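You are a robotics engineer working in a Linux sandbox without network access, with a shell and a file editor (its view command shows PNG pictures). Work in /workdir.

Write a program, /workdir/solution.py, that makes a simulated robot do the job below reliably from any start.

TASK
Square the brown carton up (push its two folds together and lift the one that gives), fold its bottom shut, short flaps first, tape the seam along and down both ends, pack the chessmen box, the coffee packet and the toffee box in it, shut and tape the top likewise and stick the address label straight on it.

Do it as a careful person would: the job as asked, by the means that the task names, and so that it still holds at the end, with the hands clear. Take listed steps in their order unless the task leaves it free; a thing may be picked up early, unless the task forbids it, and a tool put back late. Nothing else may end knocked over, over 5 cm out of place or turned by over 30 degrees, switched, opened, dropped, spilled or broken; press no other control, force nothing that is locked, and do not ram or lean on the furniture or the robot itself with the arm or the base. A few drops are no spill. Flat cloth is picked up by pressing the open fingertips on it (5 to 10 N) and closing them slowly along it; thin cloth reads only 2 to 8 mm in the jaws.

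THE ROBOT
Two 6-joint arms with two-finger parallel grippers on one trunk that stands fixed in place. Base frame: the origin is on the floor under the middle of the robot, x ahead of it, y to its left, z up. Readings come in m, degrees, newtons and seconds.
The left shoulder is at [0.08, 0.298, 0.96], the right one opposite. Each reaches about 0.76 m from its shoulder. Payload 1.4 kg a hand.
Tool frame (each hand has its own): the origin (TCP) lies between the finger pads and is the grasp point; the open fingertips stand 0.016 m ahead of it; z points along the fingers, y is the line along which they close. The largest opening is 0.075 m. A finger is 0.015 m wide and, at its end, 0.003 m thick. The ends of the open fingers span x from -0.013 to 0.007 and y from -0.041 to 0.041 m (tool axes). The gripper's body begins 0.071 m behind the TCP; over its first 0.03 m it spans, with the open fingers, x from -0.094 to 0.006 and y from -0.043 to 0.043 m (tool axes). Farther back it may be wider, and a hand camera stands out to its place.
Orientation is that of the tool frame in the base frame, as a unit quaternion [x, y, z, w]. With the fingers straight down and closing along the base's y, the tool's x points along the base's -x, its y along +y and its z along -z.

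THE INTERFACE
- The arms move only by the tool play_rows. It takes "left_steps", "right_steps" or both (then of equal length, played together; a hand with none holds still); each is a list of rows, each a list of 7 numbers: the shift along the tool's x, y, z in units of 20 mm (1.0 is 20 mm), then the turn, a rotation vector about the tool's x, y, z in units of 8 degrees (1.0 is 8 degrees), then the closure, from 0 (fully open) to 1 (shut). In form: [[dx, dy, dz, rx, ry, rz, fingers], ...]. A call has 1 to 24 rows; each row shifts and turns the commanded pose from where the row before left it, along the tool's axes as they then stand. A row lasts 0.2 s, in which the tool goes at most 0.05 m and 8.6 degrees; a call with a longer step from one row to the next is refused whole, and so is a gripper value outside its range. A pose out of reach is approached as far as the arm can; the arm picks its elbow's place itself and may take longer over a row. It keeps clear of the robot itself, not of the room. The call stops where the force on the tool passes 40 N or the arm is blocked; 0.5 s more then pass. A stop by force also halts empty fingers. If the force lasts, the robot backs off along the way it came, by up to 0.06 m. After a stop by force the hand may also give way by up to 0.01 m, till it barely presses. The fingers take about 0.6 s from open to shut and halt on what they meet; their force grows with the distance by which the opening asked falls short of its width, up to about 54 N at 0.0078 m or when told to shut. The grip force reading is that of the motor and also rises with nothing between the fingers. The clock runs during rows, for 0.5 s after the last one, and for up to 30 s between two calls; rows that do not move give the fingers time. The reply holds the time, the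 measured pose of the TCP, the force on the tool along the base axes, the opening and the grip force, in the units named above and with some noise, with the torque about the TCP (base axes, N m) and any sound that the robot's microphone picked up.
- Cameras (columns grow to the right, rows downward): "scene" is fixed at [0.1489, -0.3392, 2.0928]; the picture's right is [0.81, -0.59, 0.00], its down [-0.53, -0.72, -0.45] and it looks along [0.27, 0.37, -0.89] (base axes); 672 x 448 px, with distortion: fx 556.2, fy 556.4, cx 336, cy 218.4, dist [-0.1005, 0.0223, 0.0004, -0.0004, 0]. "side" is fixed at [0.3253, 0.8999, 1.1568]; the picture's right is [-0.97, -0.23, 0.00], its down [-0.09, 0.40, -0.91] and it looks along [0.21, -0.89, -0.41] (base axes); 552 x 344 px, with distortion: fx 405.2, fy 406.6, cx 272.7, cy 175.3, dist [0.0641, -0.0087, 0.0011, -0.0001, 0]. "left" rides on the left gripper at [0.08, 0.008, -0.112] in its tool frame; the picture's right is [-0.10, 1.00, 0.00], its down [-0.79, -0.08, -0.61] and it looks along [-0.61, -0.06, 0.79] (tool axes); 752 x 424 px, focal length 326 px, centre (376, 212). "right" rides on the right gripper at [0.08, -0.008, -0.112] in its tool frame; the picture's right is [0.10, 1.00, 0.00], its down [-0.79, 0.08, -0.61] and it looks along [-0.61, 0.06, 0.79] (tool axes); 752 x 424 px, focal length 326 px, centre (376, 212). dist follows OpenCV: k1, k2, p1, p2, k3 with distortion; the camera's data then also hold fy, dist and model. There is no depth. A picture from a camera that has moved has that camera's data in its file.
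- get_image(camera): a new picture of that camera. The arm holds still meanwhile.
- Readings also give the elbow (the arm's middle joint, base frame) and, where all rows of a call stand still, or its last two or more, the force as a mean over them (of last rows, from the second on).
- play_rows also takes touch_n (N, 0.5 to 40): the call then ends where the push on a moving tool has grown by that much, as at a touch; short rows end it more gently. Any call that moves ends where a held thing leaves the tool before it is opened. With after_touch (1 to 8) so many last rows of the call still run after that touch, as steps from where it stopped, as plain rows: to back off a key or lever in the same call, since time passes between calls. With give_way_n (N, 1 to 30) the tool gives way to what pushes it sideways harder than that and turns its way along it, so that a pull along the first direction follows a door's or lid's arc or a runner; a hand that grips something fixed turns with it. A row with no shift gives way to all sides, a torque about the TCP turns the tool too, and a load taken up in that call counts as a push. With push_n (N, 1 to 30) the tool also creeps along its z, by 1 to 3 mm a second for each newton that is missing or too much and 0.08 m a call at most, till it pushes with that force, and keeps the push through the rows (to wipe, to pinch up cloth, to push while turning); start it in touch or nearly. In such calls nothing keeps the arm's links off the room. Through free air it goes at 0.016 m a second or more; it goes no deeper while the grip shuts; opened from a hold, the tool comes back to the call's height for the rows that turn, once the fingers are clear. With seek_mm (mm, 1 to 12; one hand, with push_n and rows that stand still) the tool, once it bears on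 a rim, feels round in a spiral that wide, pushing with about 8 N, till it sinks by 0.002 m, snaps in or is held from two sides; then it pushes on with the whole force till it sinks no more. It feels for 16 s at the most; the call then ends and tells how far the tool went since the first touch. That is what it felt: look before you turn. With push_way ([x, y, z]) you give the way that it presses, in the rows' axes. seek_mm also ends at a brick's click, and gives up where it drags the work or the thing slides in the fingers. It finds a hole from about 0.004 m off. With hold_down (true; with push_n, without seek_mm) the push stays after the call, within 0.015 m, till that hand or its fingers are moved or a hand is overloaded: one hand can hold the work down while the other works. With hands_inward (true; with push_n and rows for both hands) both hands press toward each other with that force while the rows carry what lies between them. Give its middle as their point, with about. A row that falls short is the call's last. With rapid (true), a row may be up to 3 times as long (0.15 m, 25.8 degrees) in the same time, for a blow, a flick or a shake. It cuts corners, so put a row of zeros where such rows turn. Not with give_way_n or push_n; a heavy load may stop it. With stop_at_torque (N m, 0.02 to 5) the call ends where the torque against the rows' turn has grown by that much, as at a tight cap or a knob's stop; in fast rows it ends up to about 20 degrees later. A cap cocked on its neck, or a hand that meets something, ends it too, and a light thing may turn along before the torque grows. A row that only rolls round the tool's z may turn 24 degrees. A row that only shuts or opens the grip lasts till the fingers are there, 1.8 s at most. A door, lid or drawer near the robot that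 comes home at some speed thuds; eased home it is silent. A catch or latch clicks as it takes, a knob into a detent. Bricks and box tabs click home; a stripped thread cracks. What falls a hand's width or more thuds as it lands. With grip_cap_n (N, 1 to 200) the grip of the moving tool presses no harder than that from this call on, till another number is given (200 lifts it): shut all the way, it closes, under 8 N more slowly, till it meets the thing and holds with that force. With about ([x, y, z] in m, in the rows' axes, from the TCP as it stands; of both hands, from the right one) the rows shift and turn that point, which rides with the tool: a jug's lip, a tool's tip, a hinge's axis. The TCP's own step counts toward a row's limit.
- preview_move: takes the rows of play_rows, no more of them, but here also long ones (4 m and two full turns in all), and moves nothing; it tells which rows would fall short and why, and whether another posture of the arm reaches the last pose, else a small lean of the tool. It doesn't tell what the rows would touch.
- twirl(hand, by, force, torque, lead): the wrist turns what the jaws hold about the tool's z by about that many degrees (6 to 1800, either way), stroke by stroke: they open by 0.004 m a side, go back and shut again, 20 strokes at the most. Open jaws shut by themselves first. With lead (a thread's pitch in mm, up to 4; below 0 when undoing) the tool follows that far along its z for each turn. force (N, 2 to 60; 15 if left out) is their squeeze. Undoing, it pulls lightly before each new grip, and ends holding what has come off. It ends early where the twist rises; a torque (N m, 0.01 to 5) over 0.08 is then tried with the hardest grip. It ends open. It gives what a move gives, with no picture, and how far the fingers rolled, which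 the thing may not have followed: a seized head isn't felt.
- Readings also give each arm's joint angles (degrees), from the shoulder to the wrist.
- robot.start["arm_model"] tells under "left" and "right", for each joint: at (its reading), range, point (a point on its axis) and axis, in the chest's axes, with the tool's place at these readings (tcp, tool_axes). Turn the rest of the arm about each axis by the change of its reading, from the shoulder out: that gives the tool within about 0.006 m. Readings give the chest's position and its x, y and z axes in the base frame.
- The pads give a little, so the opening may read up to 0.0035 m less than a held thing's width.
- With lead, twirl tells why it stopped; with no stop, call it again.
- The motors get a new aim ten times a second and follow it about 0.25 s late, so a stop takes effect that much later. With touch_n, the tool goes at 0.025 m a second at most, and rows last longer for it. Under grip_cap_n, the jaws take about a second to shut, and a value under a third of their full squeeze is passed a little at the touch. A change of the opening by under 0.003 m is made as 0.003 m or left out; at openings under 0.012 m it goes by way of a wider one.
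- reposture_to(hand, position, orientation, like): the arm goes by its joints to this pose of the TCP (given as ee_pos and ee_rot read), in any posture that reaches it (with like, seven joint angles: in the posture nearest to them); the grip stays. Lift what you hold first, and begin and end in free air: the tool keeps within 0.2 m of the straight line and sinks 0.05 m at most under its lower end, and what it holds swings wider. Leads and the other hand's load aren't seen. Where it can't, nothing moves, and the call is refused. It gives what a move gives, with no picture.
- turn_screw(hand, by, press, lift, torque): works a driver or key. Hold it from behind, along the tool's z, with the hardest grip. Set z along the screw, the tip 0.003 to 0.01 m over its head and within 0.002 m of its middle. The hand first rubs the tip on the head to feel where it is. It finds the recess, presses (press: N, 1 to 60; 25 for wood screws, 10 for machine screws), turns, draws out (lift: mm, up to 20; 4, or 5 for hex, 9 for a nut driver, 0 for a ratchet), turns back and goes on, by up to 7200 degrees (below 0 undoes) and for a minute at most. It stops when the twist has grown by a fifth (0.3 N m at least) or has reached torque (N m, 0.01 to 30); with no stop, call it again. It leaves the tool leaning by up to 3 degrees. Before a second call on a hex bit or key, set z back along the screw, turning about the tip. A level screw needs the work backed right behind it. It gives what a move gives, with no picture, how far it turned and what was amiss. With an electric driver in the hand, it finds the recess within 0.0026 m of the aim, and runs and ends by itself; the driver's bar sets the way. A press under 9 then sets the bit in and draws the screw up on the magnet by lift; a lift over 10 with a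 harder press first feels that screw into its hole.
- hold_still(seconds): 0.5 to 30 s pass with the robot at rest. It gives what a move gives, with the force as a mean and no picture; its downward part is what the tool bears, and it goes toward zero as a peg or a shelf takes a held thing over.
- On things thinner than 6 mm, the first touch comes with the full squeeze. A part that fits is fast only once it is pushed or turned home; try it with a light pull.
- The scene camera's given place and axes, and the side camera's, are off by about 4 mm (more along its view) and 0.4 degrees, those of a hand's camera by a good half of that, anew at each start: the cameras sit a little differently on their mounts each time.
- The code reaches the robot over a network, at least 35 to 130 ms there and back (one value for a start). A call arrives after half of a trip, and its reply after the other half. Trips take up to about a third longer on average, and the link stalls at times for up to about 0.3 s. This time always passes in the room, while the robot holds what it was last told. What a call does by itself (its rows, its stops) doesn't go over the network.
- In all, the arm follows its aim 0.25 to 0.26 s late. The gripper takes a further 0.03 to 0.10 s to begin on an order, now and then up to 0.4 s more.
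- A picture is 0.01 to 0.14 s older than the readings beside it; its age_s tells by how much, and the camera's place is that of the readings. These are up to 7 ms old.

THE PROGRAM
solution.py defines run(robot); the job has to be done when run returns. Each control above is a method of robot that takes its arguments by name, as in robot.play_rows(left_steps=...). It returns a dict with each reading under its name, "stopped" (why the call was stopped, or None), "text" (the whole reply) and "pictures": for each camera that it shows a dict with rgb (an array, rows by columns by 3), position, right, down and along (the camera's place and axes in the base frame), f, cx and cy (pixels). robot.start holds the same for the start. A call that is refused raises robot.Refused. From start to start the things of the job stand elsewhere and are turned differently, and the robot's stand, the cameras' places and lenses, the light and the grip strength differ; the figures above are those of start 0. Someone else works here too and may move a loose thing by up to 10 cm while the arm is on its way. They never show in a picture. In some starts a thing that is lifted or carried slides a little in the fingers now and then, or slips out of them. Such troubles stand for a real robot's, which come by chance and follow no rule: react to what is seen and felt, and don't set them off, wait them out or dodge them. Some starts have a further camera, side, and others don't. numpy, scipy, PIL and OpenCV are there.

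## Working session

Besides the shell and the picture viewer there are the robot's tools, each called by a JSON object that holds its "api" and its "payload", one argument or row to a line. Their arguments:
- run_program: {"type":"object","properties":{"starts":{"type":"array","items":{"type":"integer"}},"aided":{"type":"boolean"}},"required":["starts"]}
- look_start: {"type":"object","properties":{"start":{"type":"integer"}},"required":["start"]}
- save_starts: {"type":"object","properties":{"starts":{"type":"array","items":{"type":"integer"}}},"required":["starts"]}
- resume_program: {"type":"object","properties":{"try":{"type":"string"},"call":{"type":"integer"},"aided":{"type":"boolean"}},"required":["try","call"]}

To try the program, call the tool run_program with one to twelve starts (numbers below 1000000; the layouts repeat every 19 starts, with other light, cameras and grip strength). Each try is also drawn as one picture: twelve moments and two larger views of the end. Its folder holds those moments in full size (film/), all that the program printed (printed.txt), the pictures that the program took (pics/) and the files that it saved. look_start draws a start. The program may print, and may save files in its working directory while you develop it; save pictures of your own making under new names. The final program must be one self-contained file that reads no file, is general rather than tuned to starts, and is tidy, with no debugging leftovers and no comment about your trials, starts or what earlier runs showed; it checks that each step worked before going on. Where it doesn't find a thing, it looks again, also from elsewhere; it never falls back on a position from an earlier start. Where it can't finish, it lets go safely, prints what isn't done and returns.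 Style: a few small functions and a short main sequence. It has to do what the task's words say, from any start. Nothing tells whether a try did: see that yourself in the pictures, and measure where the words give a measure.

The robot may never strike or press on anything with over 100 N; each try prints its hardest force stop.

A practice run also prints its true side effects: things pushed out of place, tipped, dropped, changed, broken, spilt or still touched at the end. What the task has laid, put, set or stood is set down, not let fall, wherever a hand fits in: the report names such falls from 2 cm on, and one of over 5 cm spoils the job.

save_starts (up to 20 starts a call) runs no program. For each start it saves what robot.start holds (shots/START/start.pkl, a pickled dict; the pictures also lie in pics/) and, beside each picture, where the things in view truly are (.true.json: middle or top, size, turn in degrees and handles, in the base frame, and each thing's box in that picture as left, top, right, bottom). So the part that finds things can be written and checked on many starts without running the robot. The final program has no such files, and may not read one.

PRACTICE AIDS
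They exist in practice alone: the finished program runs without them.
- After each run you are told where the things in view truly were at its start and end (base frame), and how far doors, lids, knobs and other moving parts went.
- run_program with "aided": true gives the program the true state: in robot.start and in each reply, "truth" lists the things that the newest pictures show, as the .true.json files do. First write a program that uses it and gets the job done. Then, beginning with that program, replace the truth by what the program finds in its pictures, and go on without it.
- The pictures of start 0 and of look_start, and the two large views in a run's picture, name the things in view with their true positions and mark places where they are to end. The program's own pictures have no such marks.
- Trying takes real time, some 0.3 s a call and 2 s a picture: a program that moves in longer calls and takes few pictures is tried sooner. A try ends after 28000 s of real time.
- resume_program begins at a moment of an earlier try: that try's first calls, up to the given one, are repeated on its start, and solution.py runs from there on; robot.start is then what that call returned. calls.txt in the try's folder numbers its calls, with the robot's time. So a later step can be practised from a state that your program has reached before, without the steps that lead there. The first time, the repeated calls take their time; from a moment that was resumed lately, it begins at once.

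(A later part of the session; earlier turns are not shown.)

```bash
cd /workdir; ls; wc -l src/*.py solution.py; cat tools/mk.sh
```

```text
__pycache__
exp
old
pics
runs
shots
solution.py
src
start0
tools
v
   298 src/10_motion.py
   199 src/15_room.py
   170 src/20_vision.py
    72 src/22_carton.py
    28 src/25_gun.py
   172 src/27_look.py
    97 src/30_hand.py
    91 src/35_square.py
   105 src/40_handle.py
   112 src/45_fold.py
    93 src/50_tape.py
    94 src/55_goods.py
   104 src/60_label.py
    52 src/70_places.py
    68 src/80_main.py
   149 src/90_debug.py
  1904 solution.py
  3808 total
#!/bin/bash
cd /workdir; cat src/*.py "$@" > solution.py; python3 -m py_compile solution.py
```

```bash
cd /workdir; cat src/10_motion.py src/15_room.py
```

```text
import re
from functools import lru_cache, partial
from itertools import combinations, islice, product

import cv2
import numpy as np
from scipy.ndimage import maximum_filter1d
from scipy.spatial.distance import cdist
from scipy.spatial.transform import Rotation as Rot

HANDS = ("left", "right")
X, Y, Z = np.eye(3)


class Trouble(Exception):
    """A step didn't work."""


def require(condition, otherwise):
    if not condition:
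        raise Trouble(otherwise)
    return condition


def unit(v):
    v = np.asarray(v, float)
    return v / np.linalg.norm(v)


def pose(p=(0, 0, 0), R=np.eye(3)):
    T = np.eye(4)
    T[:3, :3], T[:3, 3] = R, p
    return T


def turn(axis, degrees):
    return Rot.from_rotvec(unit(axis) * np.radians(degrees)).as_matrix()


def nudge(x):
    """A pose from a shift and a rotation vector in degrees."""
    return pose(x[:3], Rot.from_rotvec(np.radians(x[3:6])).as_matrix())


def aim(z, x):
    """The tool's axes with the fingers along z and the camera's side toward x."""
    z = unit(z)
    y = unit(np.cross(z, x))
    return np.column_stack([np.cross(y, z), y, z])


def at(T, p):
    return np.asarray(p, float) @ T[:3, :3].T + T[:3, 3]


inv = np.linalg.inv
DOWN = aim(-Z, -X)


def apart(A, B):
    """The distance and the angle (degrees) between two poses."""
    return np.linalg.norm(A[:3, 3] - B[:3, 3]), np.degrees(Rot.from_matrix(A[:3, :3].T @ B[:3, :3]).magnitude())


def blend(A, B, s):
    w = Rot.from_matrix(A[:3, :3].T @ B[:3, :3]).as_rotvec()
    return pose(A[:3, 3] + s * (B[:3, 3] - A[:3, 3]), A[:3, :3] @ Rot.from_rotvec(s * w).as_matrix())


class Arm:
    """Closed-form kinematics of one arm. Joint angles are in degrees; the true ones differ from the readings, and the arm sits a little off its place."""

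    STIFFNESS = np.radians([230, 230, 230, 12, 12, 12])
    WEIGHTS, SAG = np.array([0, 12.8, 8.8, 4.4, 0, 8.8]), np.array([0, 0.047, 0.055, 0.25, 0.25, 0])

    def __init__(self, model, chest):
        base, shoulder, _, elbow, wrist, bend, roll = np.array(model["point"]) + chest
        q, tool = np.radians(model["at"]), pose(model["tcp"] + np.array(chest), np.array(model["tool_axes"]).T)
        self.range = np.delete(model["range"], 2, axis=0)
        self.base, self.side = np.r_[base[:2], shoulder[2]], np.sign(model["axis"][0][2])
        self.inset, self.upper, self.fore = (np.linalg.norm(d) for d in (shoulder - self.base, elbow - shoulder, wrist - elbow))
        self.crook = q[1] + q[3] - np.arccos((wrist - elbow)[2] / self.fore)
        link = unit(np.cross(model["axis"][4], model["axis"][5]))
        link *= (bend - wrist) @ link
        self.link, self.centre = np.linalg.norm(link), at(inv(tool), wrist + link)
        self.adjust(np.zeros(6), np.zeros(6))

    def adjust(self, offset, seat):
        self.offset, self.seat = offset, pose(self.base) @ nudge(seat) @ spun(Y, -0.7) @ pose(-self.base)
        self.unseat = inv(self.seat)

    def chain(self, q):
        """The tool's pose, and a point on each joint's axis with that axis."""
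        a = np.radians(q)
        out = np.array([np.cos(a[0]), self.side * np.sin(a[0]), 0])
        across = np.array([-out[1], out[0], 0])
        upper, fore, link, bend = (np.sin(t) * out + np.cos(t) * Z for t in (a[1], a[1] + a[2] - self.crook, a[1:4].sum(), a[1:4].sum() + np.pi / 2))
        base, shoulder, elbow, wrist, centre = self.base + np.cumsum([0 * Z, self.inset * out, self.upper * upper, self.fore * fore, self.link * link], axis=0)
        z = np.sin(a[4]) * link + self.side * np.cos(a[4]) * across
        y = np.sin(a[4]) * across - self.side * np.cos(a[4]) * link
        c, s = np.cos(a[5]), self.side * np.sin(a[5])
        R = np.column_stack([c * bend + s * y, c * y - s * bend, z])
        axes = np.array([self.side * Z, across, across, across, self.side * bend, self.side * z])
        return self.seat @ pose(centre - R @ self.centre, R), at(self.seat, [base, shoulder, elbow, wrist, centre, centre]), axes @ self.seat[:3, :3].T

    def solve(self, T):
        """Joint angles for a tool pose, and how many degrees they keep from their limits (below 0: out of reach)."""
        T = self.unseat @ T
        reach = at(T, self.centre) - self.base
        yaw = np.arctan2(reach[1], reach[0])
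        out, across = np.array([[np.cos(yaw), np.sin(yaw), 0], [-np.sin(yaw), np.cos(yaw), 0]])
        z = T[:3, 2]
        pitch = np.pi - np.arctan2(z @ out, -z[2])
        bend = np.cos(pitch) * out - np.sin(pitch) * Z
        r, h = reach @ out - self.inset - self.link * np.sin(pitch), reach[2] - self.link * np.cos(pitch)
        cosine = (r * r + h * h - self.upper ** 2 - self.fore ** 2) / (2 * self.upper * self.fore)
        elbow = np.arccos(np.clip(cosine, -1, 1))
        shoulder = np.arctan2(r, h) - np.arctan2(self.fore * np.sin(elbow), self.upper + self.fore * np.cos(elbow))
        roll = self.side * np.arctan2(-T[:3, 1] @ bend, T[:3, 0] @ bend)
        q = np.degrees([self.side * yaw, shoulder, elbow + self.crook, pitch - shoulder - elbow - self.crook, np.arccos(np.clip(self.side * z @ across, -1, 1)), roll])
        read = q - self.offset
        return q, min((read - self.range[:, 0]).min(), (self.range[:, 1] - read).min(), (0.985 - cosine) * 150)

    def droop(self, q):
        """How far each joint gives, unread, under the weight of the links beyond it."""
        T, points, axes = self.chain(q)
        levers = np.vstack([(points[:-1] + points[1:]) / 2, at(T, (-0.035, 0, -0.11))]) - points[:, None]
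        torque = np.triu(levers[..., 0] * axes[:, 1:2] - levers[..., 1] * axes[:, :1]) @ self.WEIGHTS
        return self.SAG * torque + 0.1 * np.tanh(torque / 0.15)

    def sense(self, T):
        """The true joint angles at which the robot reads this pose."""
        q = self.solve(self.seat @ T)[0] + self.offset
        return q + self.droop(q)

    def jacobian(self, q):
        T, points, axes = self.chain(q)
        return np.vstack([np.cross(axes, T[:3, 3] - points).T, axes.T])

    def order(self, T, wrench):
        """The pose to command so that the soft arm is truly at T while it exerts this force and torque."""
        q, margin = self.solve(T)
        if margin < -3:
            raise Trouble("a pose is out of reach")
        q = q - self.offset - self.droop(q) + wrench @ self.jacobian(q) / self.STIFFNESS
        return self.unseat @ self.chain(np.clip(q, self.range[:, 0] + [1, 1, 18, 1, 1, 1], self.range[:, 1] - 1))[0]


class Step:
    """A pose of the tool with the force that a point of the tool exerts there."""

    def __init__(self, T, force=(0, 0, 0), point=(0, 0, 0.016)):
        self.T, self.wrench = T, np.r_[force, np.cross(T[:3, :3] @ point, force)]

    def toward(self, other, s):
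        step = Step(blend(self.T, other.T, s))
        step.wrench = self.wrench + s * (other.wrench - self.wrench)
        return step


def camera_pose(picture):
    return pose(picture["position"], Rot.from_matrix(np.column_stack([picture[k] for k in ("right", "down", "along")])).as_matrix())


def short_steps(lines):
    """The hands' poses after the first ones, with others between them where a step is too long for a row."""
    for last, line in zip(lines, lines[1:]):
        n = 1 + int(max(max(np.array(apart(last[h], line[h])) / (0.048, 8.4)) for h in line))
        yield from ({h: blend(last[h], line[h], (k + 1) / n) for h in line} for k in range(n))


def row(A, B, closure):
    D = inv(A) @ B
    return np.r_[D[:3, 3] / 0.02, Rot.from_matrix(D[:3, :3]).as_rotvec(degrees=True) / 8, closure].tolist()


class Body:
    """Moves both hands through true poses and keeps the latest readings."""

    def __init__(self, robot):
        self.robot, self.now, self.heard, self.clamped, self.astray = robot, robot.start, "", {}, set()
        self.arm = {h: Arm(self.now["arm_model"][h], self.now["chest position"]) for h in HANDS}
        self.told = {h: self.read(h) for h in HANDS}
        self.goal = {h: Step(self.tool(h)) for h in HANDS}
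        self.closure = {h: 0.0 for h in HANDS}
        self.load = {h: (0, np.zeros(3)) for h in HANDS}
        self.lens = {h: inv(self.told[h]) @ camera_pose(self.now["pictures"][h]) for h in HANDS}
        self.mount = {camera: np.zeros(6) for camera in self.now["pictures"]}

    def read(self, hand):
        return pose(self.now[hand + "_ee_pos"], Rot.from_quat(self.now[hand + "_ee_rot"]).as_matrix())

    def joints(self, hand):
        return self.arm[hand].sense(self.read(hand))

    def tool(self, hand):
        return self.arm[hand].chain(self.joints(hand))[0]

    def opening(self, hand):
        return self.now[hand + "_opening"]

    def picture(self, camera):
        return self.robot.get_image(camera=camera)["pictures"][camera]

    def order(self, hand, step):
        weight, centre = self.load[hand]
        return self.arm[hand].order(step.T, step.wrench + Step(step.T, weight * Z, centre).wrench)

    def play(self, tracks, **options):
        """Play the steps, one a row where they are short enough. Losing touch with what isn't clamped doesn't end them."""
        lines = [{h: self.order(h, step) for h, step in zip(tracks, steps)} for steps in zip(*tracks.values())]
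        while lines:
            lines = list(short_steps([self.told, *lines]))
            rows = {h + "_steps": [row(a[h], b[h], self.closure[h]) for a, b in zip([self.told, *lines], lines[:24])] for h in tracks}
            self.now = self.robot.play_rows(**rows, **options)
            self.heard += str(self.now.get("heard", ""))
            why = self.now["stopped"] or next((f"{k}: {v}" for k, v in self.now.items() if "out of reach" in k), None)
            self.told.update(lines[:24][-1])
            if why:
                self.told, self.astray = {h: self.read(h) for h in HANDS}, set(HANDS)
                if "left the tool" not in why or any(self.opening(h) < width / 2 for h, width in self.clamped.items()):
                    self.goal = {h: Step(self.tool(h)) for h in HANDS}
                    raise Trouble(why)
                print("   went on after:", why[:70])  # dbg
            lines = lines[int(re.search(r"row (\d+)|$", why)[1] or 1) if why else 24:]
        self.goal.update({h: track[-1] for h, track in tracks.items()})

    def move(self, speed=0.15, spin=35, rest=0, **ways):
        """Each named hand goes straight through its poses or steps; the hands keep time with each other."""
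        ways = {h: [self.goal[h]] + [s if isinstance(s, Step) else Step(s) for s in (w if isinstance(w, list) else [w])] for h, w in ways.items()}
        tracks = {h: [] for h in ways}
        for i in range(1, max(map(len, ways.values()))):
            legs = {h: (w[min(i - 1, len(w) - 1)], w[min(i, len(w) - 1)]) for h, w in ways.items()}
            seconds = max(max(np.array(apart(a.T, b.T)) / (speed, spin)) + np.linalg.norm(a.wrench[:3] - b.wrench[:3]) / 20 for a, b in legs.values())
            n = max(1, int(np.ceil(seconds / 0.2 - 1e-6)))
            for h, (a, b) in legs.items():
                tracks[h] += [a.toward(b, (k + 1) / n) for k in range(n)]
        self.play({h: t + t[-1:] * rest for h, t in tracks.items()})

    def pair(self, steps, **pace):
        """Both hands go through steps that are given side by side."""
        self.move(**dict(zip(HANDS, map(list, zip(*steps)))), **pace)

    def swing(self, hand, way, speed=0.2, spin=38, rest=0):
        """Go through these joint angles on straight lines of the joints."""
        arm, track = self.arm[hand], []
        for q0, q1 in zip(way, way[1:]):
            poses = [arm.chain(q)[0] for q in np.linspace(q0, q1, 11)]
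            n = int(np.ceil(50 * max(max(d / speed, a / spin) for d, a in map(apart, poses, poses[1:])))) or 1
            track += [Step(arm.chain(q)[0]) for q in np.linspace(q0, q1, n + 1)[1:]]
        if hand in self.astray:
            self.play({hand: track[:2]})
            self.realign(hand)
            track = track[2:] or track[-1:]
        self.play({hand: track + track[-1:] * rest})

    def realign(self, hand):
        """A stop leaves the commanded pose uncertain; in free air it can be set anew."""
        T = self.told[hand]
        self.astray.discard(hand)
        self.now = self.robot.reposture_to(hand=hand, position=T[:3, 3].tolist(), orientation=Rot.from_matrix(T[:3, :3]).as_quat().tolist(), like=list(self.now[hand + "_joint angles"]))

    def wait(self, seconds):
        self.now = self.robot.hold_still(seconds=seconds)

    def grip(self, hand, closure, rows=1, **options):
        self.closure[hand] = closure
        self.clamped.pop(hand, None)
        self.play({hand: [self.goal[hand]] * rows}, **options)


TIP = 0.016


def tip(p, R, point=(0, 0, TIP)):
    """The tool pose that puts this point of the tool at p."""
    return pose(np.asarray(p) - R @ point, R)


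def up(T, height):
    return pose(height * Z) @ T


def back(T, distance):
    return T @ pose(-distance * Z)


def heading(T):
    return np.degrees(np.arctan2(T[1, 0], T[0, 0]))


def spun(axis, degrees):
    return pose(R=turn(axis, degrees))


def leaning(azimuth, lean, tilt=0):
    """Tool axes with the fingers pointing down and toward an azimuth, the camera behind and below them."""
    return turn(Z, azimuth) @ turn(Y, -lean) @ turn(X, tilt) @ DOWN


def hand_balls():
    """Balls (x, y, z, radius, finger's side) that fill the gripper, in its tool frame."""
    balls = [(x, y, -0.084, 0.015, 0) for x in np.linspace(-0.082, -0.006, 5) for y in np.linspace(-0.031, 0.031, 4)]
    balls += [(-0.044, 0, z, 0.03, 0) for z in (-0.115, -0.14, -0.166)]
    balls += [(x, 0, -0.126, 0.007, 0) for x in (0, 0.02, 0.04, 0.06)] + [(0.09, 0, -0.126, 0.021, 0)]
    for depth in (0.002, 0.012, 0.024, 0.036, 0.048, 0.06, 0.074):
        r, back = 0.0015 + 0.12 * depth, -0.001 - 0.7 * depth - 5.5 * depth ** 2
        balls += [(x, side * r, TIP - depth, r, side) for side in (-1, 1) for x in np.linspace(0.007 - r, back, 2 + int(depth / 0.015))]
    return np.array(balls)


HAND = hand_balls()


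CUBE = np.array([[i, j, k] for i in (0, 1) for j in (0, 1) for k in (0, 1)])
EDGES = np.array([(a, a | bit) for a in range(8) for bit in (1, 2, 4) if not a & bit])


def block(x, y, z):
    """The corners of a box with these spans."""
    return np.where(CUBE, [x[1], y[1], z[1]], [x[0], y[0], z[0]]).astype(float)


TRUNK = np.array([block((-0.12, 0.16), (-0.47, 0.47), (0.79, 0.877)), block((-0.08, 0), (-0.04, 0.04), (0.87, 2))]
                 + [block((0.02, 0.12), (y - 0.045, y + 0.045), (0.87, 1)) for y in (-0.3, 0.3)])


def balls(arm, q, gap):
    """Centres and radii of balls that fill the hand, wrist and forearm."""
    T, points, axes = arm.chain(q)
    elbow, wrist, centre = points[2:5]
    behind = -arm.side * axes[4]
    links = [centre + 0.07 * behind, (centre + wrist) / 2 + 0.055 * behind, *np.linspace(wrist, elbow, 7)]
    return np.vstack([at(T, HAND[:, :3] + np.outer(HAND[:, 4], gap / 2 * Y)), links]), np.r_[HAND[:, 3], [0.037] * len(links)]


def hulls(arm, q, gap):
    """Convex shapes that hold the fingers, the hand and the links."""
    centres, radii = balls(arm, q, gap)
    T, points, _ = arm.chain(q)
    cubes = np.r_[centres, points[1:2]][:, None] + np.r_[radii + 0.005, 0.045][:, None, None] * (2 * CUBE - 1) @ T[:3, :3].T
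    hand, links = cubes[:len(HAND)], cubes[len(HAND):]
    return [part.reshape(-1, 3) for part in (hand[HAND[:, 4] < 0], hand[HAND[:, 4] > 0], hand[:23], hand[23:28], np.r_[hand[22:23], links[:3]], links[2:-1], links[-2:])]


def distances(points, boxes):
    """How far each point lies outside each box."""
    sides = boxes[:, [4, 2, 1]] - boxes[:, :1]
    size = np.linalg.norm(sides, axis=2)
    axes = sides / size[..., None]
    d = np.abs((points @ axes.reshape(-1, 3).T).reshape(len(points), -1, 3) - np.einsum("bij,bj->bi", axes, boxes.mean(1))) - size / 2
    return np.linalg.norm(np.maximum(d, 0), axis=2) + np.minimum(d.max(2), 0)


LATTICE = np.prod(1 - np.abs(np.array(list(product(np.linspace(0, 1, 5), repeat=3)))[:, None] - CUBE), axis=2)


def between(thing, boxes):
    """The distance between a thing and some boxes."""
    return min(distances((LATTICE @ a).reshape(-1, 3), b).min() for a, b in ((thing.solid(), boxes), (boxes, thing.solid())))


class Thing:
    """Boxes in a frame of their own; the first so many of them show in its colour."""

    def __init__(self, T, parts, colour=None, coloured=None):
        self.pose, self.parts, self.colour, self.coloured = T, np.reshape(parts, (-1, 8, 3)), colour, coloured
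        self.size = np.ptp(self.parts[0], axis=0)

    def boxes(self):
        return at(self.pose, self.parts)

    solid = boxes

    def moved(self, T):
        return Thing(T, self.parts, self.colour, self.coloured)

    def varied(self, x):
        return self.moved(self.pose @ nudge(x))

    def spread(self):
        """How far the thing may be from its known pose when it slides and turns on the table."""
        across = np.abs(self.pose[2, :3]).round()
        return np.r_[0.00001 + 0.015 * (1 - across), 0.001 + 8 * across]


class Room:
    """What stands around the robot, the places planned for the work, and ways that keep clear."""

    def __init__(self, body):
        self.body, self.things, self.places, self.held, self.homes, self.seen, self.packed = body, {}, {}, {}, {}, {}, []

    def besides(self, **things):
        """This room with some things added or replaced, for planning."""
        room = Room(self.body)
        room.things = {**self.things, **things}
        return room

    def spare(self, thing, skip=(), overhang=0.0):
        """The room that a thing would have on the table."""
        points = thing.solid().reshape(-1, 3)
        low, high = self.things["table"].parts[0, [0, 7], :2]
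        others = np.concatenate([t.solid() for name, t in self.things.items() if name not in (*skip, "table")])
        return min(between(thing, others), np.minimum(points[:, :2] - low, high - points[:, :2]).min() + overhang)

    def shape(self, hand, q, gap=None):
        arm = self.body.arm[hand]
        centres, radii = balls(arm, q, self.body.opening(hand) if gap is None else gap)
        if hand in self.held:
            name, grip = self.held[hand]
            centres = np.vstack([centres, *at(arm.chain(q)[0] @ inv(grip), LATTICE[::4] @ self.things[name].parts)])
        return centres, np.pad(radii, (0, len(centres) - len(radii)))

    def gauge(self, hand, skip=(), gap=None):
        """A function that tells the room left around this arm at given joint angles."""
        skip = (*skip, *(name for name, _ in self.held.values()))
        boxes = np.concatenate([thing.boxes() for name, thing in self.things.items() if name not in skip])
        other = HANDS[hand == "left"]
        theirs, sizes = self.shape(other, self.body.joints(other))

        def clearance(q):
            centres, radii = self.shape(hand, q, gap)
            if "fingers" in skip:
                radii[:len(HAND)][HAND[:, 2] > -0.04] = -1
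            upper = np.linspace(*self.body.arm[hand].chain(q)[1][1:3], 7)
            own = min((distances(centres, TRUNK).min(1) - radii).min(), (cdist(centres[:28], upper).min(1) - radii[:28]).min() - 0.042)
            if own < 0.04:
                read, fat = balls(self.body.arm[hand], q - self.body.arm[hand].offset, gap or 0)
                own = min(own, (distances(at(self.body.arm[hand].unseat, read), TRUNK).min(1) - fat).min() - 0.009)
            near = min((distances(centres, boxes).min(1) - radii).min(), 4 * own)
            return near if other in skip else min(near, (cdist(centres, theirs) - radii[:, None] - sizes).min())
        return clearance

    def choose(self, options, skip, gap, fits=None, least=0.15):
        """Of options (poses by hand, handicap, result), the result of the one that the arms take most easily, or None.

        An option's ease runs from 0 to 1; fits(result) may lower it."""
        gauge = lru_cache(partial(self.gauge, skip=(*skip, *HANDS), gap=gap))
        best, chosen = -np.inf, None
        for ways, handicap, result in sorted(options, key=lambda option: option[1]):
            ease, needed, postures = 1, max(least, best + handicap), []
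            for hand, T in ((h, T) for h, poses in ways.items() for T in poses if ease > needed):
                q, margin = self.body.arm[hand].solve(T)
                ease = min(ease, margin / 15, (80 - abs(q[4] - 90)) / 15)
                postures.append((hand, q))
            for hand, q in postures:
                ease = min(ease, gauge(hand)(q) / 0.015) if ease > needed else ease
            ease = min(ease, fits(result)) if fits and ease > needed else ease
            if ease > needed:
                best, chosen = ease - handicap, result
                self.ease = (round(float(ease), 2), round(float(handicap), 2))  # dbg
        return chosen

    def travel(self, hand, T, keep=0.025, skip=(), **pace):
        """Take the hand to a pose through free air."""
        arm = self.body.arm[hand]
        clearance = self.gauge(hand, skip, max(self.body.opening(hand), 0.075 * (1 - self.body.closure[hand])))
        for margin in (keep, keep / 2, keep / 5):
            way = find_way(arm, clearance, self.body.goal[hand].T, T, margin)
            if way:
                return self.body.swing(hand, way, **pace)
            print("   travel", hand, "lacks", margin)  # dbg
        raise Trouble(f"there is no free way for the {hand} hand")


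LEVERS = np.radians([0.4, 0.4, 0.35, 0.25, 0.2, 0.12])


def find_way(arm, clearance, start, goal, keep):
    """Joint angles between which straight moves keep clear, found by growing a tree from either end."""
    rng = np.random.default_rng(0)
    ends = np.array([arm.solve(start)[0], arm.solve(goal)[0]])
    tight = np.array([clearance(q) for q in ends]) - 0.003

    def free(a, b):
        qs = rng.permutation(np.linspace(a, b, 2 + int(np.abs(a - b) @ LEVERS / 0.015)))
        return all(clearance(q) >= min(keep, *(tight + 0.12 * np.abs(ends - q) @ LEVERS)) for q in qs)

    if free(*ends):
        return list(ends)
    trees = [[[q]] for q in ends]
    for n in range(600):
        tree, other = trees[n % 2], trees[1 - n % 2]
        branch = tree[-1] if n < 8 else tree[rng.integers(len(tree))]
        spread = rng.normal(0, rng.uniform(0.2, 1), 6) * (n >= 8)
        q, margin = arm.solve(pose(0.04 * Z + 0.08 * spread[:3]) @ arm.chain(branch[-1])[0] @ nudge(spread * [0, 0, 0, 20, 20, 20]))
        if margin > 3 and free(branch[-1], q):
            tree.append(branch + [q])
            nearest = min(other, key=lambda b: np.abs(b[-1] - q) @ LEVERS)
            for mate in (nearest, other[-1]):
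                if free(q, mate[-1]):
                    way = (tree[-1] + mate[::-1])[::1 - n % 2 * 2]
                    for k in range(len(way) - 2, 0, -1):
                        if free(way[k - 1], way[k + 1]):
                            del way[k]
                    return way
    return None
```

```bash
cd /workdir; cat src/20_vision.py src/22_carton.py src/25_gun.py
```

```text
def ramp(value, low, high):
    return np.clip((value - low) / (high - low), 0, 1)


def sample(image, uv):
    flat = np.asarray(uv, np.float32).reshape(len(uv), -1, 2)
    return cv2.remap(image, flat[..., 0], flat[..., 1], cv2.INTER_LINEAR, borderValue=np.nan).reshape(np.shape(uv)[:-1])


class View:
    """A picture, its camera and the part of it that the robot hides."""

    def __init__(self, body, camera):
        picture = body.picture(camera)
        self.body, self.camera, self.given = body, camera, camera_pose(picture)
        self.focal = np.array([picture["f"], picture.get("fy", picture["f"])])
        self.centre = np.array([picture["cx"], picture["cy"]]) - 0.5
        self.dist = picture.get("dist", np.zeros(5))
        self.read = {h: self.given @ inv(body.lens[h]) if h == camera else body.read(h) for h in HANDS}
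        self.gaps = {h: body.opening(h) for h in HANDS}
        rgb = cv2.GaussianBlur(picture["rgb"].astype(np.float32), (0, 0), 0.7)
        self.size = rgb.shape[:2]
        self.place()
        table = self.cover([block((0.2, 0.8), (-0.5, 0.7), (TABLE, TABLE))]) & ~self.hidden
        grey = (np.ptp(rgb, axis=2) < 0.2 * rgb.max(2)) & (rgb.max(2) > 60)
        grey = rgb[grey & table if (grey & table).sum() > 2000 else grey]
        self.rgb = rgb / (np.median(grey / grey.mean(1, keepdims=True), axis=0) * np.median(grey) if len(grey) else np.float32(150))

    def eye(self):
        T = self.given
        if self.camera in HANDS:
            arm = self.body.arm[self.camera]
            T = arm.chain(arm.sense(self.read[self.camera]))[0] @ self.body.lens[self.camera]
        return T @ nudge(self.body.mount[self.camera])

    def place(self):
        self.pose = self.eye()
        self.hidden = self.cover([*TRUNK] + [s for h, arm in self.body.arm.items() for s in hulls(arm, arm.sense(self.read[h]), self.gaps[h])])

    def pixels(self, p):
        """Where points in the camera's own frame show."""
        k1, k2, p1, p2, k3 = self.dist
        x, y = np.moveaxis(p[..., :2] / np.maximum(p[..., 2:], 0.004), -1, 0)
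        r = np.minimum(x * x + y * y, 1.5)
        g = 1 + r * (k1 + r * (k2 + r * k3))
        return np.stack([x * g + 2 * p1 * x * y + p2 * (r + 2 * x * x), y * g + p1 * (r + 2 * y * y) + 2 * p2 * x * y], -1) * self.focal + self.centre

    def local(self, p):
        return at(inv(self.pose), p)

    def project(self, p):
        return self.pixels(self.local(p))

    def cover(self, shapes):
        """The mask of convex shapes, given by their corners."""
        mask = np.zeros(self.size, np.uint8)
        for p in map(self.local, shapes):
            front, behind = p[p[:, 2] > 0.03], p[p[:, 2] <= 0.03, None]
            if len(front):
                cuts = front + (behind - front) * (front[:, 2:] - 0.03) / (front - behind)[..., 2:]
                cv2.fillConvexPoly(mask, cv2.convexHull(self.pixels(np.vstack([front, *cuts])).round().astype(np.int32)), 1)
        return mask > 0

    def score(self, colour, cover=()):
        """How much each pixel has of a colour; NaN where it is hidden."""
        r, g, b = np.moveaxis(self.rgb, -1, 0)
        warmth, hue = (r - b) / (np.maximum(r, b) + 0.08), (g - b) / np.maximum(r - b, 0.01)
        ramps = {"brown": [(warmth, 0.1, 0.45), (hue, 0.36, 0.5)], "wood": [(warmth, 0.1, 0.45), (hue, 0.15, 0.3)],
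                 "red": [(warmth, 0.1, 0.5), (hue, 0.35, 0.2)], "warm": [(warmth, 0.1, 0.6)], "blue": [(warmth, -0.14, -0.42)],
                 "grey": [(abs(warmth), 0.35, 0.1), (g, 0.35, 0.55)], "white": [(b, 0.45, 1.1)]}[colour]
        return np.where(self.hidden | self.cover(cover), np.nan, np.prod([ramp(*args) for args in ramps], axis=0)).astype(np.float32)


def outline(view, boxes, spacing=4):
    """Points on the silhouette of boxes, as weights on their corners, with their outward normals."""
    corners = boxes.reshape(-1, 3)
    pairs = (EDGES + 8 * np.arange(len(boxes))[:, None, None]).reshape(-1, 2)
    along = np.diff(view.pixels(corners)[pairs], axis=1)[:, 0]
    length = np.linalg.norm(along, axis=1)
    counts = np.minimum(length / spacing, 24).astype(int) * (length > 2 * spacing) * (corners[pairs, 2] > 0.02).all(1)
    edge = np.repeat(np.arange(len(pairs)), counts)
    s = np.concatenate([(np.arange(n) + 0.5) / max(n, 1) for n in counts])
    weights = np.zeros((len(edge), len(corners)))
    weights[np.arange(len(edge))[:, None], pairs[edge]] = np.column_stack([1 - s, s])
    uv = view.pixels(weights @ corners)
    normal = along[edge][:, ::-1] * [1, -1] / length[edge, None]
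    covered = np.zeros((2, len(uv)), bool)
    for box in boxes:
        hull = cv2.convexHull(view.pixels(box).astype(np.float32))[:, 0]
        side = np.roll(hull, -1, 0) - hull
        for gap in (0.05, 3, -0.05, -3):
            d = (uv + gap * normal)[:, None] - hull
            covered[int(gap < 0)] |= (side[:, 0] * d[..., 1] - side[:, 1] * d[..., 0] >= 0).all(1)
    normal[covered[0]] *= -1
    keep = covered[0] != covered[1]
    return weights[keep], normal[keep]


def match(view, score, boxes, reach):
    """Pairs outline points with the nearest clear fall of the score; also tells how many of them are in view."""
    weights, normal = outline(view, boxes)
    p = weights @ boxes.reshape(-1, 3)
    scale = view.focal[0] / p[:, 2]
    reach = np.clip(reach * scale, 2.5, 60)
    steps = np.arange(-4.5 - int(reach.max(initial=3)), 5 + int(reach.max(initial=3)), 0.5)
    line = view.pixels(p)[:, None] + steps[:, None] * normal[:, None]
    values = sample(score, line) if len(p) else line[..., 0]
    near = values[:, 5:-11] + values[:, 7:-9] - values[:, 9:-7] - values[:, 11:-5]
    wide = values[:, 2:-14] - values[:, 14:-2]
    merit = np.nan_to_num((near + wide) * (wide > 0.25))
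    far = np.abs(steps[8:-8]) / reach[:, None]
    merit *= (merit >= maximum_filter1d(merit, 7)) * (far < 1) * (1 - 0.6 * far)
    found = merit.max(1) > 0
    target = line[np.arange(len(p)), merit.argmax(1) + 8]
    return [a[found] for a in (weights, normal, target, reach)], np.isfinite(wide[:, wide.shape[1] // 2]).sum()


def fit(views, scores, model, spread, reaches):
    """Adjust x from zero until model(x), boxes in each camera's frame, lies on the pictured outlines.

    Returns x and the share of the outline that is met."""
    x = np.zeros(len(spread))
    for reach in reaches:
        seen, shown = zip(*(match(view, score, boxes, reach) for view, score, boxes in zip(views, scores, model(x))))

        def misses(x):
            return np.concatenate([((v.pixels(w @ b.reshape(-1, 3)) - t) * n).sum(1) / r for v, b, (w, n, t, r) in zip(views, model(x), seen)])

        r, step = misses(x), 0 * x
        J = np.column_stack([(misses(x + 0.01 * d) - r) / 0.01 for d in np.diag(spread)])
        for scale in (1, 0.5, 0.3, 0.2, 0.2, 0.2):
            w = 3 / (1 + ((r + J @ step) / scale) ** 2) ** 1.5
            H = J.T * w @ J + np.eye(len(x))
            step = -np.linalg.solve(H, J.T @ (w * r) + x / spread)
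        x += step * spread
    return x, (np.abs(misses(x)) < 0.5).sum() / max(sum(shown), 15)


CELL = 0.005


def cells(x, y, z):
    return np.stack(np.broadcast_arrays(*np.mgrid[x[0]:x[1] + CELL / 2:CELL, y[0]:y[1] + CELL / 2:CELL], z), -1)


def fuse(views, scores, points):
    """The mean score of points over the views that show them, the steeper the weightier; NaN where none does."""
    layers = np.array([sample(score, view.project(points)) for view, score in zip(views, scores)])
    rays = np.array([view.pose[:3, 3] - points for view in views]) ** 2
    weights = np.isfinite(layers) * (rays[..., 2] / rays.sum(-1)) ** 2
    return np.nansum(layers * weights, 0) / np.where(weights.any(0), weights.sum(0), np.nan)


def search(views, scores, thing, area, yaws, taken=TRUNK):
    """The thing, shifted within an area and turned so that its colour fills it and doesn't surround it."""
    solid, middle = thing.solid(), thing.pose[:3, 3] * (1, 1, 0)
    low, high = solid[..., 2].min(), solid[..., 2].max()
    n = 5 + int(np.linalg.norm((solid - middle)[..., :2], axis=-1).max() / CELL)
    rim, places = np.array([-n, n]) * CELL, cells(*area, low + 0.004)
    merit = np.tile(-1.0 * (distances(places.reshape(-1, 3), taken).min(1) < 0.012).reshape(places.shape[:2]), (len(yaws), 1, 1))
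    for z in low + (high - low) * np.linspace(0.8, 0.1, 1 + int((high - low) / 0.07)):
        layer, local = np.nan_to_num(fuse(views, scores, cells(*(area + rim), z)), nan=0.4), cells(rim, rim, z)
        for sums, yaw in zip(merit, yaws):
            d = distances(middle + local.reshape(-1, 3) @ turn(Z, yaw), solid).min(1).reshape(local.shape[:2])
            inside, ring = d < 0.001, (d > 0.004) & (d < 0.018)
            sums += cv2.filter2D(layer, -1, inside / inside.sum() - ring / ring.sum())[n:, n:][:len(sums), :sums.shape[1]]
    k, i, j = np.unravel_index(merit.argmax(), merit.shape)
    return thing.moved(pose(places[i, j] * (1, 1, 0), turn(Z, yaws[k])) @ pose(-middle) @ thing.pose)


TABLE = 0.74
LONG, WIDE, CARD, FLAP = 0.22, 0.15, 0.0035, 0.075
RIM = (0.0507, 0.047)
TOP, SHUT = RIM[0] + CARD, (90, 90, 90, 90)


class Carton:
    """x runs along the seam and z along the tube. Sides 0 to 3 face -y, +x, +y and -x; folds are in degrees, inward."""

    colour, coloured = "brown", None

    def __init__(self, T, angle=90, under=(0, 0, 0, 0), over=(0, 0, 0, 0)):
        self.pose, self.angle, self.under, self.over = T, angle, np.array(under, float), np.array(over, float)

    def wall(self, side):
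        """The frame at the middle of a wall's inner face, with y inward."""
        middle = (-WIDE / 2 * turn(Z, self.angle) @ X, LONG / 2 * X)[side % 2]
        return self.pose @ spun(Z, side // 2 * 180) @ pose(middle, turn(Z, side % 2 * self.angle))

    def flap(self, side, fold=None, under=False):
        """The frame at the middle of a flap's crease, with y inward and z along the flap."""
        fold = (self.under if under else self.over)[side] if fold is None else fold
        return self.wall(side) @ spun(Y, 180 * under) @ pose(RIM[side % 2] * Z, turn(X, -fold))

    def boxes(self):
        return at(self.pose, panels(self.angle, tuple(self.under), tuple(self.over)))

    def moved(self, T):
        return Carton(T, self.angle, self.under, self.over)

    def stands(self):
        return abs(self.pose[2, 2]) > 0.7

    def solid(self):
        corners = at(inv(self.pose), self.boxes().reshape(-1, 3))
        return at(self.pose, [block(*zip(corners.min(0), corners.max(0)))])

    def varied(self, x):
        rise = abs(self.pose[2, 1]) * WIDE / 2 * np.diff(np.sin(np.radians([self.angle, self.angle + x[6]])))
        return Carton(up(self.pose @ nudge(x), rise), self.angle + x[6], self.under, self.over + x[7:])

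    def spread(self):
        shut = self.over.min() > 80
        return np.r_[Thing.spread(self), 0.001 + 8 * (self.under.min() < 80 and not shut), 0.001 + (1 + 8 * (self.over > 15)) * (not shut)]

    def __repr__(self):  # dbg
        return f"{self.pose[:3, 3].round(3)} yaw={heading(self.pose):.1f} z={self.pose[2, 2]:.2f} a={self.angle:.0f} un={self.under.round().astype(int)} ov={self.over.round().astype(int)}"  # dbg

    def renamed(self, R):
        """The same carton, described in that one of its frames which is nearest to these axes."""
        order = [2, 1, 0, 3]
        flipped = Carton(self.pose @ spun(X, 180), 180 - self.angle, self.over[order], self.under[order])
        turned = [Carton(c.pose @ spun(Z, 180), c.angle, np.roll(c.under, 2), np.roll(c.over, 2)) for c in (self, flipped)]
        return max([self, flipped] + turned, key=lambda c: np.sum(c.pose[:3, :3] * R))


@lru_cache
def panels(angle, under, over):
    """The walls and flaps as boxes in the carton's frame."""
    carton, boxes = Carton(np.eye(4), angle, under, over), []
    for side in range(4):
        half, rim = (LONG, WIDE)[side % 2] / 2, RIM[side % 2]
        boxes.append(at(carton.wall(side), block((-half, half), (-CARD, 0), (-rim, rim))))
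        boxes += [at(carton.flap(side, under=end), block((0.003 - half, half - 0.003), (-CARD, 0), (0, FLAP))) for end in (True, False)]
    return np.array(boxes)


def on_flap(along, out, skew, facing):
    """The tool's pose in a flap's frame, with the jaws on its two faces."""
    return tip((along, -CARD / 2, out), turn(Y, skew) @ aim(-Z, facing * X))


ROLLER, ROLL, RADIUS = np.array([0.231, -0.033, 0]), np.array([0.128, 0.026, 0]), 0.012
GUN = [block((-0.06, 0.066), (-0.011, 0.011), (-0.017, 0.017)),
       *(ROLL + block((-0.051, 0.051), (-0.021, 0.021), (-0.029, 0.026)) @ turn(Z, a) for a in (0, 45, 90, 135)),
       ROLLER + block((-0.06, 0.012), (-0.012, 0.026), (-0.029, 0.026))]


def gun_at(roller, way, slope):
    """The gun's pose with its roller here, drawn along this way with its handle raised by so many degrees."""
    nose = -turn(np.cross(way, Z), slope) @ way
    return tip(roller, aim(np.cross(Z, way), nose), ROLLER)


def gun_grip(lean, facing=1):
    """The tool's pose in the gun's frame, with its camera toward the nose or (facing -1) away from it."""
    return tip((0.055 if facing > 0 else 0.005 + 0.001 * lean, 0, -0.019), turn(Y, -lean) @ aim(-Z, facing * X))


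def brick(size, colour):
    return Thing(pose((0, 0, TABLE + size[2] / 2)), (CUBE - 0.5) * size, colour)


GOODS = {"chessmen box": brick((0.125, 0.055, 0.042), "wood"), "coffee packet": brick((0.105, 0.056, 0.04), "red"), "toffee box": brick((0.09, 0.05, 0.034), "blue")}
LYING = aim(-X, -Y)
MODELS = {"carton": Carton(pose((0, 0, TABLE + 0.0063), LYING), 2), "gun": Thing(pose((0, 0, TABLE + 0.029)), GUN, "warm", 5),
          "label": Thing(pose((0, 0, TABLE + 0.075)), block((-0.057, 0.057), (-0.038, 0.038), (0, 0.0003)), "white"), **GOODS}
FEEDER = block((-0.033, 0.085), (-0.06, 0.06), (-0.075, -0.001))
```

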